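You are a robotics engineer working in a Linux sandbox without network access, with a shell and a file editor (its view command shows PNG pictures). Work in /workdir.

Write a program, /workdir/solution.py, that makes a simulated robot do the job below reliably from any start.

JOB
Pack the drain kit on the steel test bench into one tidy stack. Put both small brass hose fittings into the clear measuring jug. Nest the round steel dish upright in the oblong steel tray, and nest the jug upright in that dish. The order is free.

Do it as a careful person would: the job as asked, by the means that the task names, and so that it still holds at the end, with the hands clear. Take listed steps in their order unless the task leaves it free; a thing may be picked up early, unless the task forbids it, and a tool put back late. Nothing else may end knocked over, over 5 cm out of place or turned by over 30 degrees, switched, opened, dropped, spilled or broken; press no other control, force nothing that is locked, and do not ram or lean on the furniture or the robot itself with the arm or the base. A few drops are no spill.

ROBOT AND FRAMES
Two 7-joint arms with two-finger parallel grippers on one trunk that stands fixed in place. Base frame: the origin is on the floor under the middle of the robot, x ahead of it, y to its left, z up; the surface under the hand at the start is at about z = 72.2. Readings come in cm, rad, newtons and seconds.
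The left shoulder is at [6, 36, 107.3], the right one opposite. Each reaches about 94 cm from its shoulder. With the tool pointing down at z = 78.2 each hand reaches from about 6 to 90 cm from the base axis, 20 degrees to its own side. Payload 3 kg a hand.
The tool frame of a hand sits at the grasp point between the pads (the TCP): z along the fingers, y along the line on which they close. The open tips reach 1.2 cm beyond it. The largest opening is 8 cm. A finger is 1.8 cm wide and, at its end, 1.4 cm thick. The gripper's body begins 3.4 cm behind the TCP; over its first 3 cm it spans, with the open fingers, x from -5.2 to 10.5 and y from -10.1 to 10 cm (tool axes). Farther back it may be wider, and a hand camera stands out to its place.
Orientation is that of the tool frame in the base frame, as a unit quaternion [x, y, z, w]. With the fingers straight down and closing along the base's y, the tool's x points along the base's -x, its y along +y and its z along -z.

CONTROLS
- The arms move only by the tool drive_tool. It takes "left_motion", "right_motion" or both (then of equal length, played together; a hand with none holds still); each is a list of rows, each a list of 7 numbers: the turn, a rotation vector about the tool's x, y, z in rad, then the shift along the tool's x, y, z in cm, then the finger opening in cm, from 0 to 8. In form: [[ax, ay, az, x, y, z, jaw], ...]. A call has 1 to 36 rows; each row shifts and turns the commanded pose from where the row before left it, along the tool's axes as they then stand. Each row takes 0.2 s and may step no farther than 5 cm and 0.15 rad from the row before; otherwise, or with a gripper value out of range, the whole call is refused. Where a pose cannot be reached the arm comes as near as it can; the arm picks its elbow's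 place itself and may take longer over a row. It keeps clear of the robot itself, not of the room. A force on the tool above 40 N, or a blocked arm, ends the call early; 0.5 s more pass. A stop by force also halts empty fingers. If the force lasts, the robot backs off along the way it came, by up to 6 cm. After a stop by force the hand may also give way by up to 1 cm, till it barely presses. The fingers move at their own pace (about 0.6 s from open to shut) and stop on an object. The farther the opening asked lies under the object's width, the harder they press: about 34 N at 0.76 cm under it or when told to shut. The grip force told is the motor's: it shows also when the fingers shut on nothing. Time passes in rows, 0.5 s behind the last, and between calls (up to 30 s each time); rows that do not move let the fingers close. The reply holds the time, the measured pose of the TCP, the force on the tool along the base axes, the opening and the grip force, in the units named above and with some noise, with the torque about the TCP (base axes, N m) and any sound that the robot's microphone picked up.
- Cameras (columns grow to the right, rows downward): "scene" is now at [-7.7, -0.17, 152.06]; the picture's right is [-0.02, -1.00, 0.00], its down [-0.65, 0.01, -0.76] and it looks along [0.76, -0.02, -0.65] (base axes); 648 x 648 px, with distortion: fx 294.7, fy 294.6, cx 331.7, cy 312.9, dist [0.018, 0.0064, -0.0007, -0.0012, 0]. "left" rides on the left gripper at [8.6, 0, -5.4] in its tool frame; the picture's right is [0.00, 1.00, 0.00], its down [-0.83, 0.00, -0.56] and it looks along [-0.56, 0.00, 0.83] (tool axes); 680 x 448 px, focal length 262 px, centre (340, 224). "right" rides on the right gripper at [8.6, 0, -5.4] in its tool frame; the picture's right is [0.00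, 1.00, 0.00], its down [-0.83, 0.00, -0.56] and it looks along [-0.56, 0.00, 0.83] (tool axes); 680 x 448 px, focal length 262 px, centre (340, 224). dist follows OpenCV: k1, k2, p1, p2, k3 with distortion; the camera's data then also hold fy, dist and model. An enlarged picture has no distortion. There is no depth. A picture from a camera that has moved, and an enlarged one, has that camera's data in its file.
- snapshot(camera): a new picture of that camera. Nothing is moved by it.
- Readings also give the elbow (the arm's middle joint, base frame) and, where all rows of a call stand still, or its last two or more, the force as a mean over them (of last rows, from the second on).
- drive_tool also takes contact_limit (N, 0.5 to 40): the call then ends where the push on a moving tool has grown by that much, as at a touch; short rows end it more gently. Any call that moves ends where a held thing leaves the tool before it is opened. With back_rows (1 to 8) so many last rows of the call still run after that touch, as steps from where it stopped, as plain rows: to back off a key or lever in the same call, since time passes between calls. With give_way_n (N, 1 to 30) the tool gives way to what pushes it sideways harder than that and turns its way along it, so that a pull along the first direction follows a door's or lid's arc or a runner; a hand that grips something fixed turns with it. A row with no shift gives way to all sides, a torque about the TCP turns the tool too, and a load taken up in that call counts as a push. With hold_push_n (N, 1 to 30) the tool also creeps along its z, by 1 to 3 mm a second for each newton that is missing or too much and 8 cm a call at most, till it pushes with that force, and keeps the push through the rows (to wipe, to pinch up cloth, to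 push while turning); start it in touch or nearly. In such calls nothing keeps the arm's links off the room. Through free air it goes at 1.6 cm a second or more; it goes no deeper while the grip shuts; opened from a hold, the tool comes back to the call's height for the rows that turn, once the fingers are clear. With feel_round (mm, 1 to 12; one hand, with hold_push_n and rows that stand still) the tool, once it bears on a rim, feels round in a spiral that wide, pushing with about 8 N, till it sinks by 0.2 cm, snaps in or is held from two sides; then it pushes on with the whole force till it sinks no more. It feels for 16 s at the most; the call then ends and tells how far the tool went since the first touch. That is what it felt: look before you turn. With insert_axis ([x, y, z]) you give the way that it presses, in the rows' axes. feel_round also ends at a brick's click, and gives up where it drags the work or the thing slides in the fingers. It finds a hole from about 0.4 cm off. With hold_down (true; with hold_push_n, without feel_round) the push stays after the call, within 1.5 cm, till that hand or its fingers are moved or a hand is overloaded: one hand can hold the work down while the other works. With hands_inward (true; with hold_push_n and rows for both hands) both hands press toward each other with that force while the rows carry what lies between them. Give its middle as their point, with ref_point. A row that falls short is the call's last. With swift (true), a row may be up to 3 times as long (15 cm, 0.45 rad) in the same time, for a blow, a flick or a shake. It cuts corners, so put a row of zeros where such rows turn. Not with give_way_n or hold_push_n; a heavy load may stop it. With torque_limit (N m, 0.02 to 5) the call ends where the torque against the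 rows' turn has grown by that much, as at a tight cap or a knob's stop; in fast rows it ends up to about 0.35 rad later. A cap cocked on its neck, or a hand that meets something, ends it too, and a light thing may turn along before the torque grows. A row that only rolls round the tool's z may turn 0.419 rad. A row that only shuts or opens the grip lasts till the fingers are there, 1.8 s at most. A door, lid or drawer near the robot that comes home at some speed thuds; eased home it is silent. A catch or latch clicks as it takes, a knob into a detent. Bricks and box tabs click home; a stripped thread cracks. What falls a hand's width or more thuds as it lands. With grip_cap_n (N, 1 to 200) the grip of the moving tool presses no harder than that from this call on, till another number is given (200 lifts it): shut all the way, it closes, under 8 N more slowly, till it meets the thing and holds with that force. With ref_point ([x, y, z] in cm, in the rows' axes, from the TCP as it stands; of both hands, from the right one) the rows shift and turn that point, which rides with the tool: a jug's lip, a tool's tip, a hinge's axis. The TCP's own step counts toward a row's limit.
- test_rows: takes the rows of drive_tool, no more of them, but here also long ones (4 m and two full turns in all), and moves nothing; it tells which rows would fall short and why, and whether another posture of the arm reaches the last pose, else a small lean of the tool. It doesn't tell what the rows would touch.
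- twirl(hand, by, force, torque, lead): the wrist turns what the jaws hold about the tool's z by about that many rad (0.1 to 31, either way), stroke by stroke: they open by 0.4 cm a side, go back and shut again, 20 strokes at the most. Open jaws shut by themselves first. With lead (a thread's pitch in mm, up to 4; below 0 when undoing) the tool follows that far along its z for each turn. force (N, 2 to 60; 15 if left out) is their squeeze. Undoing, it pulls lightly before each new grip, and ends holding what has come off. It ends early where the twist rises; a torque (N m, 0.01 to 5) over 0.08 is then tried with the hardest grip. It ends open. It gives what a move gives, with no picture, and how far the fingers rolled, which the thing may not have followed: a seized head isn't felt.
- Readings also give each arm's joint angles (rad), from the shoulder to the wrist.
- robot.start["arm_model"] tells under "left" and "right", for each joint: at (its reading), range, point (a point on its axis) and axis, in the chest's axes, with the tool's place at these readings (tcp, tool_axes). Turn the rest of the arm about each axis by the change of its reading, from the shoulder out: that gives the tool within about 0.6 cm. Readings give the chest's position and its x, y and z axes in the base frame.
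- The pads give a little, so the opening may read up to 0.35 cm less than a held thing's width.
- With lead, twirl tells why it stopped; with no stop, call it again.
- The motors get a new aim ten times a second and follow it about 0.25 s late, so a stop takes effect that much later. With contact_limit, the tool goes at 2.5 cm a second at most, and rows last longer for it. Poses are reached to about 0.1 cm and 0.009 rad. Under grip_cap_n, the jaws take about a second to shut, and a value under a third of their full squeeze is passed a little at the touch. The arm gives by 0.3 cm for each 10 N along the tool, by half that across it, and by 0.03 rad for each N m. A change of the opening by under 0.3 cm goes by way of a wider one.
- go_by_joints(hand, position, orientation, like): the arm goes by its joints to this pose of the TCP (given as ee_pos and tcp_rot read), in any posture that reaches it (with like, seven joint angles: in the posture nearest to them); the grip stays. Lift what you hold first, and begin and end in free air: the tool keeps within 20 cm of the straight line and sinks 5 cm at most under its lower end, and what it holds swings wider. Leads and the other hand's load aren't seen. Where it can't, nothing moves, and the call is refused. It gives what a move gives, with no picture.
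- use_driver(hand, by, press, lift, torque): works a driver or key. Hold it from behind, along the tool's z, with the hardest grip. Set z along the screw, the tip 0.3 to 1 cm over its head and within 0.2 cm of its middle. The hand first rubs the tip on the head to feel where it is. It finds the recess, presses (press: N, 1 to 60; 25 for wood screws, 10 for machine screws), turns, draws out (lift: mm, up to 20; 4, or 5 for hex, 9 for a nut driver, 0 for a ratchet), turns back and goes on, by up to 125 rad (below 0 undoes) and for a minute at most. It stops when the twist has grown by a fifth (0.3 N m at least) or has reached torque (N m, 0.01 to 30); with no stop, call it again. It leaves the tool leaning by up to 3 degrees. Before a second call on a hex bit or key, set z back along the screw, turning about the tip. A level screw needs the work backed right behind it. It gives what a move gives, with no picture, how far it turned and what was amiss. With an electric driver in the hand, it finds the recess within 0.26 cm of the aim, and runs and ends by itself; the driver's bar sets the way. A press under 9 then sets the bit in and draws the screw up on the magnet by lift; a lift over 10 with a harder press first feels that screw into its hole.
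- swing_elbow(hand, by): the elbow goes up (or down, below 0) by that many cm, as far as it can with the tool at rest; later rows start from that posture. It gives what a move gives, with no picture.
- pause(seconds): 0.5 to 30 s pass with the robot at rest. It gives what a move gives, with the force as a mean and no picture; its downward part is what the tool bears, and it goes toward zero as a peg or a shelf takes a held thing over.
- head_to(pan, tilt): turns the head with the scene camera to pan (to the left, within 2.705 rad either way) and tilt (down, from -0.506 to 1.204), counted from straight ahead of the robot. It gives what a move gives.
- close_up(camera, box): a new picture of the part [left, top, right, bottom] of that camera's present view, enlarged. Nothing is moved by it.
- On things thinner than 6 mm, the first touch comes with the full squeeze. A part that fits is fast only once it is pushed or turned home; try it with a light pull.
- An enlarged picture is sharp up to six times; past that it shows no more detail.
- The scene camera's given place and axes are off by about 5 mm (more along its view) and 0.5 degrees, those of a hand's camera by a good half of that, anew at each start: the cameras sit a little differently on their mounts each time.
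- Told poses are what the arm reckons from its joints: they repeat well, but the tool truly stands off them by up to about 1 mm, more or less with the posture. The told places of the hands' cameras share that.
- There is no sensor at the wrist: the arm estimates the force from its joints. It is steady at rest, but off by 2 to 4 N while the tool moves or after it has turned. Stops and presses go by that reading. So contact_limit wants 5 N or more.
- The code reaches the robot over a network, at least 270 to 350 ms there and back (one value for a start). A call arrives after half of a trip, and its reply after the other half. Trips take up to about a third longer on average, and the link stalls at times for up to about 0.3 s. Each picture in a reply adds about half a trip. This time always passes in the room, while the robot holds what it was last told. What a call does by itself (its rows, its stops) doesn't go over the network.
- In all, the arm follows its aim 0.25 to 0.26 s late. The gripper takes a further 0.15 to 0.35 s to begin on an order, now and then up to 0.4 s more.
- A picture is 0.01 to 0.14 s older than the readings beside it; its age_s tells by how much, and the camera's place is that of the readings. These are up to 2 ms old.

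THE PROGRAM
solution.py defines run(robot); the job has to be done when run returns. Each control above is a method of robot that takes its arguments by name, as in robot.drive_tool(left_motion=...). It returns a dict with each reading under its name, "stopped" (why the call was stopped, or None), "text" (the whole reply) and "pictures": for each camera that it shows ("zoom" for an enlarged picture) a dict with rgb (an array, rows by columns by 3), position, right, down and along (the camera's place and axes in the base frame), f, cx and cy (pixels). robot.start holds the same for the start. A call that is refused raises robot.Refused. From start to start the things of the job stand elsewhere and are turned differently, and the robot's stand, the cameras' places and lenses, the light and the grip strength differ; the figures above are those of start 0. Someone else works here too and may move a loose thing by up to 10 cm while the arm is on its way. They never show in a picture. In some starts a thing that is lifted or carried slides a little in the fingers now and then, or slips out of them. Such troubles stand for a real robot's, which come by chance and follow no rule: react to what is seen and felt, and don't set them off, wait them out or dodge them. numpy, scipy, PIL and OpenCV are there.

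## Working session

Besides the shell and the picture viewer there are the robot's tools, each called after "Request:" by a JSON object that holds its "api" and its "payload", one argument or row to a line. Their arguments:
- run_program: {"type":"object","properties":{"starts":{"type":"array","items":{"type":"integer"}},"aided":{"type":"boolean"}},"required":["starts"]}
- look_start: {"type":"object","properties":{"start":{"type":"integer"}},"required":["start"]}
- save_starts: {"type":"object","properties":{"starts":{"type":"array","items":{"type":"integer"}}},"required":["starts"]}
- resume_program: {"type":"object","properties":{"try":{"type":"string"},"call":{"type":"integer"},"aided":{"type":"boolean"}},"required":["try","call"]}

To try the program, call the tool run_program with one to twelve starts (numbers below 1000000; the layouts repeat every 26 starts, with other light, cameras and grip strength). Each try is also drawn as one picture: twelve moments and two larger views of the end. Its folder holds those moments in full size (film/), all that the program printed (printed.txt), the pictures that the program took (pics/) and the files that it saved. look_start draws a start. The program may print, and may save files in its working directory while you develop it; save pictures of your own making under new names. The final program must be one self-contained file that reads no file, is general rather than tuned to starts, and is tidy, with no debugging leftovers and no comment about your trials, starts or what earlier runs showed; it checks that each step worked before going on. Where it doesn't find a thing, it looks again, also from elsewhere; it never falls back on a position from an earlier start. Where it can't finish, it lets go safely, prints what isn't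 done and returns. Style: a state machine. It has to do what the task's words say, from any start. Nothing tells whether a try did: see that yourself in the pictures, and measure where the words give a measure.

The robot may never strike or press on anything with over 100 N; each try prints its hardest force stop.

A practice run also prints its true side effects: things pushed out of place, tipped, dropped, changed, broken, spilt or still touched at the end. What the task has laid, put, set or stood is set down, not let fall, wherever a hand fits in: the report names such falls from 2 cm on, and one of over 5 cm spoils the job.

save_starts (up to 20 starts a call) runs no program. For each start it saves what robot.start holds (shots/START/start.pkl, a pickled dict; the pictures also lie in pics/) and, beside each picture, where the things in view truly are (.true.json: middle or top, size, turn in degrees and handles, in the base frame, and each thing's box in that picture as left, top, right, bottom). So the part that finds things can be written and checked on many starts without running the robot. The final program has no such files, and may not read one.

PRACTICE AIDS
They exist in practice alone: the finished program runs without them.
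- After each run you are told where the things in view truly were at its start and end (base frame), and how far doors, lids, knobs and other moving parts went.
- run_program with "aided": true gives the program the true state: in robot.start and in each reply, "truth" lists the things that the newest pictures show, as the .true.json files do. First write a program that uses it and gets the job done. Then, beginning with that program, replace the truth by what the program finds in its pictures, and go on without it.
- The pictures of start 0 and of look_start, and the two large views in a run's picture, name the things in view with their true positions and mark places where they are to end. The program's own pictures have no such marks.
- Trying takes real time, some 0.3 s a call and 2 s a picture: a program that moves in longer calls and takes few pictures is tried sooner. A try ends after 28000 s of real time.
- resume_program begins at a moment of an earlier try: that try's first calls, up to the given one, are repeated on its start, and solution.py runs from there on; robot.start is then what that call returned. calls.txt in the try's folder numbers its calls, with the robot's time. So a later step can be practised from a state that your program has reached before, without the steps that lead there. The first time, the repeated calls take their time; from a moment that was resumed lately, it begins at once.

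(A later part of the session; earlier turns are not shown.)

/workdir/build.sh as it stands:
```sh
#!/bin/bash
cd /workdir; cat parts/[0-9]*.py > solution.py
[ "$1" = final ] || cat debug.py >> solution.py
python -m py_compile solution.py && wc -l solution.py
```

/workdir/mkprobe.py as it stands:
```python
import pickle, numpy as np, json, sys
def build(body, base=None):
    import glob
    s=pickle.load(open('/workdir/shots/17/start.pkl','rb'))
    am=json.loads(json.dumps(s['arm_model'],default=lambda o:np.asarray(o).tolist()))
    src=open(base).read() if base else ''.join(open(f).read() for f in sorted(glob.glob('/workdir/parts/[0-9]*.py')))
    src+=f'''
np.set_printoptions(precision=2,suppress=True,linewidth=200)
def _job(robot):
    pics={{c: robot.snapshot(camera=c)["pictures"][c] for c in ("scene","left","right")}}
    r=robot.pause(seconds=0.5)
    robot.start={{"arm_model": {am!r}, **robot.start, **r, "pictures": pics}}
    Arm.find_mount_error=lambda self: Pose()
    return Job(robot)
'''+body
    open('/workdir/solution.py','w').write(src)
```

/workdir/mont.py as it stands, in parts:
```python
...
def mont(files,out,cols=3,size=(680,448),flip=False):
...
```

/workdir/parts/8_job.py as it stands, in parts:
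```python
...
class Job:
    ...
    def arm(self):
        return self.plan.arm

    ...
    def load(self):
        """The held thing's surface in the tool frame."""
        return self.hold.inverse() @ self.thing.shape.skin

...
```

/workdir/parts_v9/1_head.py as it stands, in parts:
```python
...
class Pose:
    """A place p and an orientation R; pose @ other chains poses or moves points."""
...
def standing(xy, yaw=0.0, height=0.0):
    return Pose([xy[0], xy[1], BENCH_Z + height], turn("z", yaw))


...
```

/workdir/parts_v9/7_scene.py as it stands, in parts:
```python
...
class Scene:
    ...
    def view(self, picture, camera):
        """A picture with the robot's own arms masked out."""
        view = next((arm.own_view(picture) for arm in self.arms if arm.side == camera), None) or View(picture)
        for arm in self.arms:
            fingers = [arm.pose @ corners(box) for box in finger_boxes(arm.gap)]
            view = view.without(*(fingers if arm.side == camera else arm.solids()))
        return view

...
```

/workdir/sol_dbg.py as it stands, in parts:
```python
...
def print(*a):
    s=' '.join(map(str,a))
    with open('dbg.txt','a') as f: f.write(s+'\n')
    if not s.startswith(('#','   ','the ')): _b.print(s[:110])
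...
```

Request:
{"api": "resume_program", "payload": {
  "try": "055_start130",
  "call": 86
}}

```text
start 130: the program ran to its end; ended at 212 s after 25 calls; force stops 0; side effects: none; picture: runs/061_start130/film.png
truly, at the start (base frame, cm): brass hose nipple middle [58.5, -46.9, 73.9], turned -159.0 degrees; jug top [57.0, -8.8, 72.6], turned -86.0 degrees; brass hose union middle [60.6, 14.2, 73.7], turned 102.0 degrees; steel parts dish middle [80.8, 35.2, 74.3], turned 6.0 degrees; drip tray top [83.9, 17.3, 72.6], turned 89.0 degrees; measuring jug middle [57.1, -10.3, 79.4], turned -86.0 degrees; parts dish top [80.8, 35.2, 73.6], turned 6.0 degrees; motor shaft middle [62.8, -59.4, 83.5], turned to 0.0 degrees (shut 0.0, open 360.0)
truly, at the end (base frame, cm): brass hose nipple middle [58.3, -38.9, 73.9], turned -164.0 degrees; jug top [57.1, -8.2, 72.6], turned -82.0 degrees; brass hose union middle [56.2, -5.4, 74.5], turned -82.0 degrees; steel parts dish middle [80.8, 35.2, 74.3], turned 6.0 degrees; drip tray top [83.9, 17.3, 72.6], turned 89.0 degrees; measuring jug middle [57.3, -9.6, 79.4], turned -82.0 degrees; parts dish top [80.8, 35.2, 73.6], turned 6.0 degrees
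truly, parts that move: motor shaft turns from 0 (shut) to 360 (open) degrees: 0 at the start, 0 to 0 on the way, 0 at the end
drive_tool 204 [-2.08  0.52  2.37  2.35  2.4  -0.29 -1.36] [ 53.8  -31.13 112.47] [  5.98 -47.99 137.71] None
drive_tool 206 [-2.08  0.57  2.38  2.34  2.38 -0.29 -1.35] [ 53.82 -31.09 114.41] [  5.21 -49.29 137.11] None
go_by_joints 212 [-1.04 -0.86 -0.03  2.68 -0.02  1.32 -1.05] [ 19.99 -61.97 111.99] [ -3.61 -20.23 134.21] None
```

View /workdir/runs/061_start130/film.png

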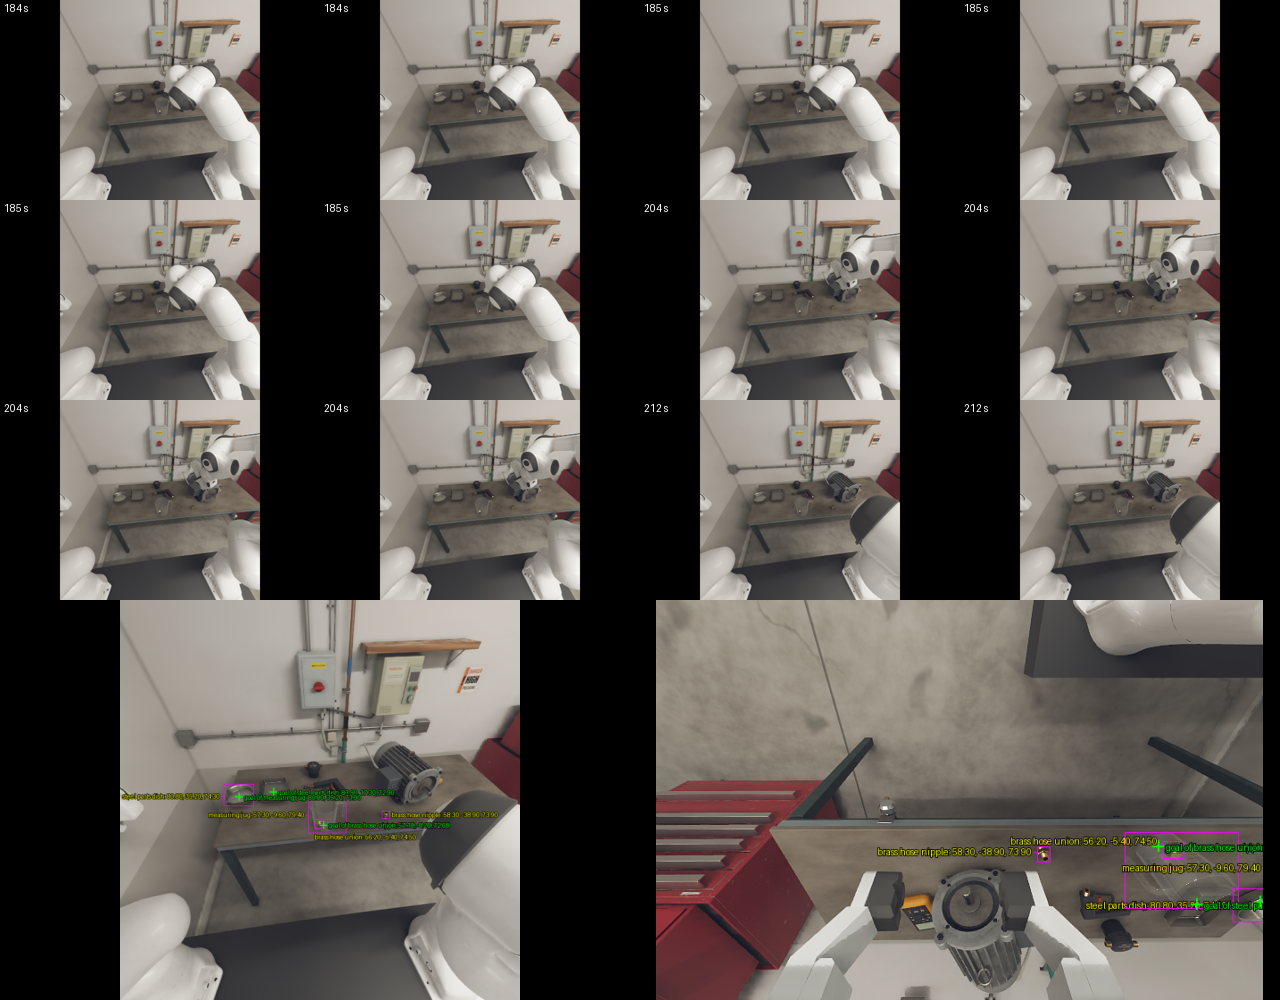

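```bash
cd /workdir && python - <<'EOF'
from mkprobe import build
build('''
def run(robot):
    job=_job(robot); sc=job.scene; arm=job.arms[1]
    sc.overview=sc.view(robot.start["pictures"]["scene"],"scene")
    sc.bench=standing((65,-58.8))@Pose([-14.1,24.8,0])
    sc.tray.pose=standing((83.9,17.3),89); sc.dish.pose=standing((80.8,35.2)); sc.jug.pose=standing((57.1,-8.2),-82)
    job.packed=1; arm.jaw=arm.gap; job.surveys=2
    job.first_look=job.survey
    job.run()
''')
EOF
```

```text
(no output)
```

Request:
{"api": "resume_program", "payload": {
  "try": "055_start130",
  "call": 86
}}

```text
start 130: the program ran to its end; ended at 386 s after 108 calls; force stops 0; side effects: none; picture: runs/062_start130/film.png
truly, at the start (base frame, cm): brass hose nipple middle [58.5, -46.9, 73.9], turned -159.0 degrees; jug top [57.0, -8.8, 72.6], turned -86.0 degrees; brass hose union middle [60.6, 14.2, 73.7], turned 102.0 degrees; steel parts dish middle [80.8, 35.2, 74.3], turned 6.0 degrees; drip tray top [83.9, 17.3, 72.6], turned 89.0 degrees; measuring jug middle [57.1, -10.3, 79.4], turned -86.0 degrees; parts dish top [80.8, 35.2, 73.6], turned 6.0 degrees; motor shaft middle [62.8, -59.4, 83.5], turned to 0.0 degrees (shut 0.0, open 360.0)
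truly, at the end (base frame, cm): brass hose nipple middle [82.7, 16.2, 78.1], turned -92.0 degrees; jug top [83.9, 17.2, 76.3], turned -131.0 degrees; brass hose union middle [85.3, 19.7, 78.0], turned -137.0 degrees; steel parts dish middle [83.9, 17.3, 76.6], turned 0.0 degrees; drip tray top [83.9, 17.3, 72.6], turned 89.0 degrees; measuring jug middle [83.0, 16.0, 83.2], turned -131.0 degrees; parts dish top [83.9, 17.4, 75.9], turned 0.0 degrees
truly, parts that move: motor shaft turns from 0 (shut) to 360 (open) degrees: 0 at the start, 0 to 0 on the way, 0 at the end; drive isolator turns from 0 (shut) to 90 (open) degrees: 0 at the start, 0 to 0 on the way, 0 at the end
the right hand takes the fitting to the jug
the left hand takes the dish to the tray
the left hand takes the jug to the dish
The drain kit is packed.
```

```bash
cd /workdir && ./build.sh final && awk 'length>120' solution.py | wc -l && cp solution.py final_063.py && cp -r parts parts_v10 && diff final_053.py solution.py
```

```text
1855 solution.py
0
725a726,736
>     def rising(self, angles, lift):
>         """Tool poses on a way straight up for which the wrist need not bend; all joints ease off their ends."""
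>         low, high = self.limits.T
>         start, poses = self.forward(angles[None])[2][0], []
>         for level in np.arange(1, lift + 2):
>             angles = angles + np.clip(np.clip(angles, low + 0.3, high - 0.3) - angles, -0.02, 0.02)
>             joints, axes, p, R = (part[0] for part in self.forward(angles[None]))
>             angles[:4] += np.linalg.pinv(np.cross(axes, p - joints)[:4].T, 0.05) @ (start + level * UP - p)
>             poses.append(Pose(p, R))
>         return poses[2::2]
> 
1556a1568
>         """An arm that is too twisted to follow any route rises as it can, and unwinds by its joints in free air."""
1560,1562c1572,1576
<             self.travel(arm, arm.home, arm.home_angles)
<         else:
<             arm.swing(arm.home)
---
>             try:
>                 return self.travel(arm, arm.home, arm.home_angles)
>             except Mishap:
>                 arm.move(*arm.chain.rising(arm.angles, 42 - arm.pose.height), **Arm.GENTLY)
>         arm.swing(arm.home)
```

Request:
{"api": "run_program", "payload": {
  "starts": [140,141,142,143,144,145,146,147,148,149,150,151]
}}

```text
start 140: the program ran to its end; ended at 236 s after 112 calls; force stops 0; side effects: none; picture: runs/063_start140/film.png
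truly, at the start (base frame, cm): brass hose nipple middle [53.5, -46.8, 73.9], turned 111.0 degrees; jug top [60.2, -10.8, 72.6], turned 93.0 degrees; brass hose union middle [62.6, 8.8, 73.7], turned 167.0 degrees; steel parts dish middle [64.7, 42.2, 74.3], turned -37.0 degrees; drip tray top [83.1, 14.1, 72.6], turned -67.0 degrees; measuring jug middle [60.1, -9.4, 79.4], turned 93.0 degrees; parts dish top [64.7, 42.2, 73.6], turned -37.0 degrees
truly, at the end (base frame, cm): brass hose nipple middle [82.4, 12.6, 78.0], turned 173.0 degrees; jug top [83.4, 14.1, 76.3], turned 80.0 degrees; brass hose union middle [83.3, 16.8, 77.8], turned -146.0 degrees; steel parts dish middle [83.1, 14.1, 76.6], turned -166.0 degrees; drip tray top [83.1, 14.1, 72.6], turned -67.0 degrees; measuring jug middle [83.7, 15.5, 83.1], turned 80.0 degrees; parts dish top [83.2, 14.1, 75.9], turned -166.0 degrees
truly, parts that move: motor shaft turns from 0 (shut) to 360 (open) degrees: 0 at the start, 0 to 0 on the way, 0 at the end; drive isolator turns from 0 (shut) to 90 (open) degrees: 0 at the start, 0 to 0 on the way, 0 at the end
the left hand takes the fitting to the jug
the right hand takes the fitting to the jug
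the left hand takes the dish to the tray
the left hand takes the jug to the dish
The drain kit is packed.

start 141: the program ran to its end; ended at 239 s after 111 calls; force stops 0; side effects: none; picture: runs/063_start141/film.png
truly, at the start (base frame, cm): brass hose nipple middle [53.3, -34.8, 73.9], turned -86.0 degrees; jug top [56.8, -16.5, 72.6], turned 14.0 degrees; brass hose union middle [73.9, 15.9, 73.7], turned 51.0 degrees; steel parts dish middle [57.0, 25.3, 74.3], turned -7.0 degrees; drip tray top [88.3, 15.8, 72.6], turned 16.0 degrees; measuring jug middle [58.2, -16.2, 79.4], turned 14.0 degrees; parts dish top [57.0, 25.3, 73.6], turned -7.0 degrees; motor shaft middle [62.8, -54.4, 83.5], turned to 0.0 degrees (shut 0.0, open 360.0); black spray gun middle [80.3, -13.5, 73.8], turned -80.0 degrees
truly, at the end (base frame, cm): brass hose nipple middle [90.7, 14.1, 78.0], turned -160.0 degrees; jug top [88.6, 15.1, 76.3], turned 61.0 degrees; brass hose union middle [87.4, 16.2, 77.8], turned -156.0 degrees; steel parts dish middle [88.4, 15.8, 76.6], turned 156.0 degrees; measuring jug middle [89.3, 16.4, 83.2], turned 61.0 degrees; parts dish top [88.4, 15.8, 75.9], turned 156.0 degrees
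truly, parts that move: motor shaft turns from 0 (shut) to 360 (open) degrees: 0 at the start, 0 to 0 on the way, 0 at the end; drive isolator turns from 0 (shut) to 90 (open) degrees: 0 at the start, 0 to 0 on the way, 0 at the end
the left hand takes the fitting to the jug
the right hand takes the fitting to the jug
the left hand takes the dish to the tray
the left hand takes the jug to the dish
The drain kit is packed.

start 142: the program ran to its end; ended at 394 s after 179 calls; force stops 0; side effects: none; picture: runs/063_start142/film.png
truly, at the start (base frame, cm): brass hose nipple middle [60.3, -19.5, 73.9], turned -150.0 degrees; jug top [59.3, -2.9, 72.6], turned -105.0 degrees; brass hose union middle [72.8, 13.3, 73.7], turned 175.0 degrees; steel parts dish middle [76.8, 39.5, 74.3], turned 74.0 degrees; drip tray top [85.2, 16.6, 72.6], turned 170.0 degrees; measuring jug middle [58.9, -4.3, 79.4], turned -105.0 degrees; parts dish top [76.8, 39.5, 73.6], turned 74.0 degrees
truly, at the end (base frame, cm): brass hose nipple middle [85.1, 17.6, 78.0], turned -177.0 degrees; jug top [85.4, 16.0, 76.3], turned -86.0 degrees; brass hose union middle [88.2, 15.3, 78.0], turned 79.0 degrees; steel parts dish middle [85.3, 16.4, 76.6], turned 1.0 degrees; drip tray top [85.2, 16.6, 72.6], turned 170.0 degrees; measuring jug middle [85.4, 14.5, 83.1], turned -86.0 degrees; parts dish top [85.3, 16.4, 75.9], turned 1.0 degrees
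truly, parts that move: motor shaft turns from 0 (shut) to 360 (open) degrees: 0 at the start, 0 to 0 on the way, 0 at the end; drive isolator turns from 0 (shut) to 90 (open) degrees: 0 at the start, 0 to 0 on the way, 0 at the end
the right hand takes the fitting to the jug
the left hand takes the fitting to the jug
carry: the left arm stopped: stopped in row 8 (left hand): the held thing left the tool; the commanded pose is now the measured one
the left hand takes the fitting to the jug
the right hand takes the fitting to the jug
the right hand takes the fitting to the jug
the left hand takes the dish to the tray
the left hand takes the jug to the dish
The drain kit is packed.

start 143: the program ran to its end; ended at 280 s after 126 calls; force stops 0; side effects: none; picture: runs/063_start143/film.png
truly, at the start (base frame, cm): brass hose nipple middle [60.1, -34.0, 73.9], turned -142.0 degrees; jug top [60.7, -11.3, 72.6], turned 98.0 degrees; brass hose union middle [61.2, 22.4, 73.7], turned -180.0 degrees; steel parts dish middle [85.7, 40.0, 74.3], turned 103.0 degrees; drip tray top [61.7, 33.9, 72.6], turned 98.0 degrees; measuring jug middle [60.5, -9.9, 79.4], turned 98.0 degrees; parts dish top [85.7, 40.0, 73.6], turned 103.0 degrees; steel drip tray middle [61.7, 33.9, 73.9], turned 98.0 degrees
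truly, at the end (base frame, cm): brass hose nipple middle [61.3, 32.3, 78.1], turned 144.0 degrees; jug top [61.6, 34.2, 76.3], turned -94.0 degrees; brass hose union middle [61.5, 35.9, 77.8], turned -25.0 degrees; steel parts dish middle [61.6, 34.0, 76.6], turned -57.0 degrees; drip tray top [61.7, 33.9, 72.6], turned 98.0 degrees; measuring jug middle [61.5, 32.7, 83.2], turned -94.0 degrees; parts dish top [61.6, 34.0, 75.9], turned -57.0 degrees
truly, parts that move: motor shaft turns from 0 (shut) to 360 (open) degrees: 0 at the start, 0 to 0 on the way, 0 at the end
the left hand takes the fitting to the jug
the right hand takes the fitting to the jug
the left hand takes the dish to the tray
the left hand takes the jug to the dish
The drain kit is packed.

start 144: the program ran to its end; ended at 235 s after 110 calls; force stops 0; side effects: none; picture: runs/063_start144/film.png
truly, at the start (base frame, cm): brass hose nipple middle [79.5, -19.3, 73.9], turned 83.0 degrees; jug top [63.3, -11.0, 72.6], turned -63.0 degrees; brass hose union middle [69.7, 25.0, 73.7], turned 42.0 degrees; steel parts dish middle [66.9, 39.4, 74.3], turned 10.0 degrees; drip tray top [87.5, 24.6, 72.6], turned -71.0 degrees; measuring jug middle [64.0, -12.3, 79.4], turned -63.0 degrees; parts dish top [66.9, 39.4, 73.6], turned 10.0 degrees
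truly, at the end (base frame, cm): brass hose nipple middle [89.0, 26.6, 77.8], turned -163.0 degrees; jug top [87.5, 24.3, 76.3], turned -121.0 degrees; brass hose union middle [87.5, 22.0, 77.8], turned 29.0 degrees; steel parts dish middle [87.6, 24.6, 76.6], turned -109.0 degrees; drip tray top [87.5, 24.6, 72.6], turned -71.0 degrees; measuring jug middle [86.7, 23.1, 83.2], turned -121.0 degrees; parts dish top [87.6, 24.6, 75.9], turned -109.0 degrees
truly, parts that move: motor shaft turns from 0 (shut) to 360 (open) degrees: 0 at the start, 0 to 0 on the way, 0 at the end; drive isolator turns from 0 (shut) to 90 (open) degrees: 0 at the start, 0 to 0 on the way, 0 at the end
the left hand takes the fitting to the jug
the right hand takes the fitting to the jug
the left hand takes the dish to the tray
the left hand takes the jug to the dish
The drain kit is packed.

start 145: the program ran to its end; ended at 226 s after 104 calls; force stops 0; side effects: none; picture: runs/063_start145/film.png
truly, at the start (base frame, cm): brass hose nipple middle [62.0, -32.4, 73.9], turned 116.0 degrees; jug top [67.0, -2.9, 72.6], turned -90.0 degrees; brass hose union middle [70.0, 12.4, 73.7], turned -25.0 degrees; steel parts dish middle [89.6, 33.8, 74.3], turned 177.0 degrees; drip tray top [85.2, 17.1, 72.6], turned -88.0 degrees; measuring jug middle [67.0, -4.4, 79.4], turned -90.0 degrees; parts dish top [89.6, 33.8, 73.6], turned 177.0 degrees
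truly, at the end (base frame, cm): brass hose nipple middle [85.9, 15.3, 78.1], turned 150.0 degrees; jug top [85.8, 17.1, 76.3], turned -58.0 degrees; brass hose union middle [84.5, 18.3, 77.8], turned -152.0 degrees; steel parts dish middle [85.3, 17.1, 76.6], turned 178.0 degrees; drip tray top [85.2, 17.1, 72.6], turned -88.0 degrees; measuring jug middle [86.6, 15.9, 83.2], turned -58.0 degrees; parts dish top [85.3, 17.1, 75.9], turned 178.0 degrees
truly, parts that move: motor shaft turns from 0 (shut) to 360 (open) degrees: 0 at the start, 0 to 0 on the way, 0 at the end; drive isolator turns from 0 (shut) to 90 (open) degrees: 0 at the start, 0 to 0 on the way, 0 at the end
the right hand takes the fitting to the jug
the left hand takes the fitting to the jug
the left hand takes the dish to the tray
the left hand takes the jug to the dish
The drain kit is packed.

start 146: the program ran to its end; ended at 301 s after 138 calls; force stops 0; side effects: none; picture: runs/063_start146/film.png
truly, at the start (base frame, cm): brass hose nipple middle [75.2, 7.9, 73.9], turned -75.0 degrees; jug top [46.4, 36.5, 72.6], turned -45.0 degrees; brass hose union middle [33.0, 48.3, 73.7], turned -112.0 degrees; steel parts dish middle [25.1, 75.2, 74.3], turned -77.0 degrees; drip tray top [41.4, 62.8, 72.6], turned 151.0 degrees; measuring jug middle [47.4, 35.5, 79.4], turned -45.0 degrees; parts dish top [25.1, 75.2, 73.6], turned -77.0 degrees; steel drip tray middle [41.4, 62.8, 73.9], turned 151.0 degrees
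truly, at the end (base frame, cm): brass hose nipple middle [40.9, 63.1, 78.3], turned 43.0 degrees; jug top [41.3, 62.8, 76.3], turned -61.0 degrees; brass hose union middle [43.8, 61.5, 77.8], turned 163.0 degrees; steel parts dish middle [41.4, 62.8, 76.6], turned 152.0 degrees; drip tray top [41.4, 62.8, 72.6], turned 151.0 degrees; measuring jug middle [42.1, 61.6, 83.2], turned -61.0 degrees; parts dish top [41.3, 62.8, 75.9], turned 152.0 degrees; steel drip tray middle [41.4, 62.8, 73.9], turned 151.0 degrees
truly, parts that move: motor shaft turns from 0 (shut) to 360 (open) degrees: 0 at the start, 0 to 0 on the way, 0 at the end; drive isolator turns from 0 (shut) to 90 (open) degrees: 0 at the start, 0 to 0 on the way, 0 at the end
the left hand takes the fitting to the jug
the left hand takes the fitting to the jug
the left hand takes the fitting to the jug
the left hand takes the dish to the tray
the left hand takes the jug to the dish
The drain kit is packed.

start 147: the program ran to its end; ended at 240 s after 113 calls; force stops 0; side effects: none; picture: runs/063_start147/film.png
truly, at the start (base frame, cm): brass hose nipple middle [49.8, -38.2, 73.9], turned 106.0 degrees; jug top [53.0, -3.7, 72.6], turned -50.0 degrees; brass hose union middle [53.3, 20.8, 73.7], turned 85.0 degrees; steel parts dish middle [54.5, 39.2, 74.3], turned 15.0 degrees; drip tray top [81.4, 26.3, 72.6], turned 112.0 degrees; measuring jug middle [53.9, -4.8, 79.4], turned -50.0 degrees; parts dish top [54.5, 39.2, 73.6], turned 15.0 degrees
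truly, at the end (base frame, cm): brass hose nipple middle [82.3, 24.6, 78.3], turned -103.0 degrees; jug top [81.5, 26.1, 76.3], turned -5.0 degrees; brass hose union middle [80.4, 27.4, 77.8], turned 130.0 degrees; steel parts dish middle [81.5, 26.3, 76.6], turned -67.0 degrees; drip tray top [81.4, 26.3, 72.6], turned 112.0 degrees; measuring jug middle [83.0, 26.0, 83.2], turned -5.0 degrees; parts dish top [81.5, 26.3, 75.9], turned -67.0 degrees
truly, parts that move: motor shaft turns from 0 (shut) to 360 (open) degrees: 0 at the start, 0 to 0 on the way, 0 at the end
the right hand takes the fitting to the jug
the right hand takes the fitting to the jug
the left hand takes the dish to the tray
the left hand takes the jug to the dish
The drain kit is packed.

start 148: the program ran to its end; ended at 214 s after 103 calls; force stops 0; side effects: none; picture: runs/063_start148/film.png
truly, at the start (base frame, cm): brass hose nipple middle [59.5, -37.4, 73.9], turned -137.0 degrees; jug top [62.0, -8.5, 72.6], turned -90.0 degrees; brass hose union middle [61.1, 6.9, 73.7], turned 85.0 degrees; steel parts dish middle [64.2, 20.8, 74.3], turned -178.0 degrees; drip tray top [85.7, 25.6, 72.6], turned -64.0 degrees; measuring jug middle [62.0, -10.0, 79.4], turned -90.0 degrees; parts dish top [64.2, 20.8, 73.6], turned -178.0 degrees
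truly, at the end (base frame, cm): brass hose nipple middle [85.8, 27.6, 78.0], turned -35.0 degrees; jug top [85.9, 25.6, 76.3], turned -75.0 degrees; brass hose union middle [87.1, 22.9, 77.9], turned 21.0 degrees; steel parts dish middle [85.7, 25.7, 76.6], turned 81.0 degrees; drip tray top [85.7, 25.6, 72.6], turned -64.0 degrees; measuring jug middle [86.2, 24.2, 83.1], turned -75.0 degrees; parts dish top [85.7, 25.7, 75.9], turned 81.0 degrees
truly, parts that move: motor shaft turns from 0 (shut) to 360 (open) degrees: 0 at the start, 0 to 0 on the way, 0 at the end
the right hand takes the fitting to the jug
the left hand takes the fitting to the jug
the left hand takes the dish to the tray
the left hand takes the jug to the dish
The drain kit is packed.

start 149: the program ran to its end; ended at 1218 s after 575 calls; force stops 0; side effects: hose nipple on the floor; picture: runs/063_start149/film.png
truly, at the start (base frame, cm): brass hose nipple middle [55.0, -48.3, 73.9], turned -117.0 degrees; jug top [61.5, -7.1, 72.6], turned -173.0 degrees; brass hose union middle [62.4, 11.7, 73.7], turned 3.0 degrees; steel parts dish middle [58.9, 32.5, 74.3], turned 107.0 degrees; drip tray top [84.4, 20.0, 72.6], turned 42.0 degrees; measuring jug middle [60.0, -7.3, 79.4], turned -173.0 degrees; parts dish top [58.9, 32.5, 73.6], turned 107.0 degrees; drive isolator middle [103.6, -11.1, 120.9], turned to 0.0 degrees (shut 0.0, open 90.0)
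truly, at the end (base frame, cm): brass hose nipple middle [92.5, -29.7, 1.7], turned 53.0 degrees; jug top [83.5, 17.7, 76.3], turned 133.0 degrees; brass hose union middle [85.9, 19.4, 77.9], turned -55.0 degrees; steel parts dish middle [83.3, 18.0, 76.6], turned -82.0 degrees; drip tray top [83.2, 18.0, 72.6], turned 27.0 degrees; measuring jug middle [82.4, 19.0, 83.1], turned 133.0 degrees; parts dish top [83.3, 17.9, 75.9], turned -82.0 degrees
truly, parts that move: drive isolator turns from 0 (shut) to 90 (open) degrees: 0 at the start, 0 to 0 on the way, 0 at the end; motor shaft turns from 0 (shut) to 360 (open) degrees: 0 at the start, 0 to 0 on the way, 0 at the end
the left hand takes the fitting to the jug
the right hand takes the fitting to the jug
lift: the right arm stopped: stopped in row 10 (right hand): the held thing left the tool; the commanded pose is now the measured one
the right hand takes the fitting to the jug
lift: the right arm stopped: stopped in row 4 (right hand): the held thing left the tool; the commanded pose is now the measured one
the right hand takes the fitting to the jug
approach: no fitting shows there from close by
the right hand takes the fitting to the jug
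approach: no fitting shows there from close by
choose_fitting: a fitting is not to be seen, or out of reach
choose_fitting: a fitting is not to be seen, or out of reach
choose_fitting: a fitting is not to be seen, or out of reach
choose_fitting: a fitting is not to be seen, or out of reach
choose_fitting: a fitting is not to be seen, or out of reach
choose_fitting: a fitting is not to be seen, or out of reach
choose_fitting: a fitting is not to be seen, or out of reach
choose_fitting: a fitting is not to be seen, or out of reach
choose_fitting: a fitting is not to be seen, or out of reach
choose_fitting: a fitting is not to be seen, or out of reach
the left hand takes the dish to the tray
perch: the dish does not come to rest over the tray
carry: the left arm stopped: stopped in row 3 (left hand): the held thing left the tool; the commanded pose is now the measured one
the left hand takes the dish to the tray
approach: the dish is not to be seen
the left hand takes the dish to the tray
the left hand takes the jug to the dish
the left hand takes the jug to the dish
carry: it does not settle
carry: the left arm stopped: stopped in row 8 (left hand): the held thing left the tool; the commanded pose is now the measured one
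the left hand takes the jug to the side
the left hand takes the dish to the tray
the left hand takes the jug to the dish
Not done: both fittings into the jug

start 150: the program ran to its end; ended at 223 s after 108 calls; force stops 0; side effects: none; picture: runs/063_start150/film.png
truly, at the start (base frame, cm): brass hose nipple middle [74.1, -26.7, 73.9], turned -35.0 degrees; jug top [63.3, -13.5, 72.6], turned 18.0 degrees; brass hose union middle [67.0, 14.0, 73.7], turned 64.0 degrees; steel parts dish middle [86.3, 31.6, 74.3], turned 19.0 degrees; drip tray top [85.0, 12.5, 72.6], turned 81.0 degrees; measuring jug middle [64.7, -13.1, 79.4], turned 18.0 degrees; parts dish top [86.3, 31.6, 73.6], turned 19.0 degrees
truly, at the end (base frame, cm): brass hose nipple middle [87.4, 13.1, 78.0], turned 72.0 degrees; jug top [84.7, 12.6, 76.3], turned 77.0 degrees; brass hose union middle [83.2, 13.0, 77.8], turned 48.0 degrees; steel parts dish middle [85.0, 12.5, 76.6], turned 9.0 degrees; drip tray top [85.0, 12.5, 72.6], turned 81.0 degrees; measuring jug middle [84.9, 14.1, 83.2], turned 77.0 degrees; parts dish top [85.0, 12.5, 75.9], turned 9.0 degrees
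truly, parts that move: motor shaft turns from 0 (shut) to 360 (open) degrees: 0 at the start, 0 to 0 on the way, 0 at the end; drive isolator turns from 0 (shut) to 90 (open) degrees: 0 at the start, 0 to 0 on the way, 0 at the end
the left hand takes the fitting to the jug
the right hand takes the fitting to the jug
the left hand takes the dish to the tray
the left hand takes the jug to the dish
The drain kit is packed.

start 151: the program ran to its end; ended at 476 s after 231 calls; force stops 0; side effects: none; picture: runs/063_start151/film.png
truly, at the start (base frame, cm): brass hose nipple middle [52.8, -26.3, 73.9], turned 55.0 degrees; jug top [56.1, -4.7, 72.6], turned 88.0 degrees; brass hose union middle [50.9, 22.3, 73.7], turned 44.0 degrees; steel parts dish middle [55.3, 35.7, 74.3], turned -108.0 degrees; drip tray top [81.7, 27.0, 72.6], turned -76.0 degrees; measuring jug middle [56.1, -3.2, 79.4], turned 88.0 degrees; parts dish top [55.3, 35.7, 73.6], turned -108.0 degrees; drive isolator middle [98.6, -1.1, 120.9], turned to 0.0 degrees (shut 0.0, open 90.0)
truly, at the end (base frame, cm): brass hose nipple middle [81.3, 28.8, 78.1], turned 95.0 degrees; jug top [82.0, 27.0, 76.3], turned -116.0 degrees; brass hose union middle [83.8, 25.5, 78.0], turned 56.0 degrees; steel parts dish middle [81.8, 27.0, 76.6], turned 146.0 degrees; drip tray top [81.7, 27.0, 72.6], turned -76.0 degrees; measuring jug middle [81.3, 25.7, 83.2], turned -116.0 degrees; parts dish top [81.8, 27.0, 75.9], turned 146.0 degrees
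truly, parts that move: drive isolator turns from 0 (shut) to 90 (open) degrees: 0 at the start, 0 to 0 on the way, 0 at the end; motor shaft turns from 0 (shut) to 360 (open) degrees: 0 at the start, 0 to 0 on the way, 0 at the end
the right hand takes the fitting to the jug
the right hand takes the fitting to the jug
carry: the right arm stopped: stopped in row 15 (right hand): the held thing left the tool; the commanded pose is now the measured one
the right hand takes the fitting to the jug
the left hand takes the fitting to the jug
lift: the left arm stopped: stopped in row 4 (left hand): the held thing left the tool; the commanded pose is now the measured one
the right hand takes the fitting to the jug
carry: the right arm stopped: stopped in row 19 (right hand): the held thing left the tool; the commanded pose is now the measured one
the left hand takes the fitting to the jug
the left hand takes the dish to the tray
the left hand takes the jug to the dish
The drain kit is packed.
```

```bash
cd /workdir && sed -n 25,100p runs/063_start149/calls.txt | awk '{print $1,$2,$4}' | tr '\n' ';'; echo; ls runs/063_start149/pics | grep png | head -50| tr '\n' ' '; cat mont.py
```

```text
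25 52.8 drive_tool;26 54.4 drive_tool;27 54.8 snapshot;28 55.4 close_up;29 61.2 drive_tool;30 61.6 snapshot;31 62.2 close_up;32 66.5 drive_tool;33 68.4 drive_tool;34 70.1 drive_tool;35 70.7 test_rows;36 75.0 drive_tool;37 75.4 close_up;38 79.4 drive_tool;39 80.8 drive_tool;40 83.7 drive_tool;41 84.0 snapshot;42 85.8 test_rows;43 91.1 drive_tool;44 92.4 swing_elbow;45 93.5 drive_tool;46 94.6 swing_elbow;47 95.0 test_rows;48 99.9 drive_tool;49 101.2 drive_tool;50 101.6 snapshot;51 102.1 close_up;52 109.9 drive_tool;53 110.2 snapshot;54 110.8 close_up;55 115.2 drive_tool;56 116.6 drive_tool;57 119.4 drive_tool;58 120.5 drive_tool;59 122.1 drive_tool;60 124.0 drive_tool;61 124.4 test_rows;62 128.7 drive_tool;63 131.7 go_by_joints;64 135.6 go_by_joints;65 135.9 snapshot;66 136.6 snapshot;67 138.2 close_up;68 139.9 close_up;69 141.6 close_up;70 146.9 go_by_joints;71 147.3 test_rows;72 151.1 drive_tool;73 153.3 drive_tool;74 153.7 snapshot;75 154.2 close_up;76 160.3 drive_tool;77 160.6 snapshot;78 161.2 close_up;79 165.5 drive_tool;80 167.4 drive_tool;81 169.8 drive_tool;82 170.8 drive_tool;83 172.7 drive_tool;84 174.1 drive_tool;85 174.5 test_rows;86 178.9 drive_tool;87 180.2 swing_elbow;88 181.2 drive_tool;89 182.6 swing_elbow;90 185.7 go_by_joints;91 188.6 go_by_joints;92 189.1 snapshot;93 189.6 snapshot;94 191.4 close_up;95 193.1 close_up;96 194.8 close_up;97 199.1 go_by_joints;98 199.6 test_rows;99 205.4 drive_tool;100 206.6 drive_tool;
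000_left.png 000_right.png 000_scene.png 007_left.png 008_right.png 009_zoom.png 010_zoom.png 011_zoom.png 019_left.png 020_zoom.png 023_left.png 024_zoom.png 029_left.png 030_zoom.png 035_left.png 036_zoom.png 039_left.png 040_zoom.png 048_zoom.png 053_left.png 064_right.png 065_zoom.png 068_right.png 069_zoom.png 083_left.png 084_right.png 085_zoom.png 086_zoom.png 088_zoom.png 094_right.png 095_zoom.png 098_right.png 099_zoom.png 116_left.png 117_right.png 118_zoom.png 119_zoom.png 120_zoom.png 126_zoom.png 127_left.png 137_right.png 147_left.png 148_right.png 149_zoom.png 150_zoom.png 152_zoom.png 158_zoom.png 159_left.png 168_right.png 179_left.png import sys,cv2,numpy as np
def mont(files,out,cols=3,size=(680,448),flip=False):
    ims=[]
    for f in files:
        im=cv2.imread(f) if isinstance(f,str) else f[:,:,::-1].copy()
        if flip: im=im[::-1,::-1].copy()
        s=min(size[0]/im.shape[1],size[1]/im.shape[0])
        im=cv2.resize(im,None,fx=s,fy=s,interpolation=cv2.INTER_AREA if s<1 else cv2.INTER_CUBIC)
        c=np.zeros((size[1],size[0],3),np.uint8); c[:im.shape[0],:im.shape[1]]=im[:size[1],:size[0]]
        if isinstance(f,str): cv2.putText(c,f.split('/')[-1],(5,18),0,0.6,(0,255,255),1)
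        ims.append(c)
    while len(ims)%cols: ims.append(np.zeros_like(ims[0]))
    cv2.imwrite(out,np.vstack([np.hstack(ims[i:i+cols]) for i in range(0,len(ims),cols)]))
if __name__=='__main__':
    mont(sys.argv[3:],sys.argv[1],int(sys.argv[2]))
```

```bash
cd /workdir && python -c "
from mont import mont
P='runs/063_start149/pics/'
mont([P+f for f in('064_right.png','068_right.png','084_right.png','094_right.png','098_right.png','117_right.png')],'v/a.png',2,flip=True)
import json
for f in('064_right','068_right','094_right','098_right'):
    j=json.load(open(P+f+'.json')); print(f,j['position'],j['along'])
"
```

```text
064_right [47.42, -44.03, 93.49] [0.4898, -0.2794, -0.8258]
068_right [46.53, -47.18, 83.94] [0.5607, -0.065, -0.8255]
094_right [44.8, -51.89, 93.39] [0.4854, 0.2846, -0.8267]
098_right [44.94, -52.13, 83.85] [0.4881, 0.2801, -0.8266]
```

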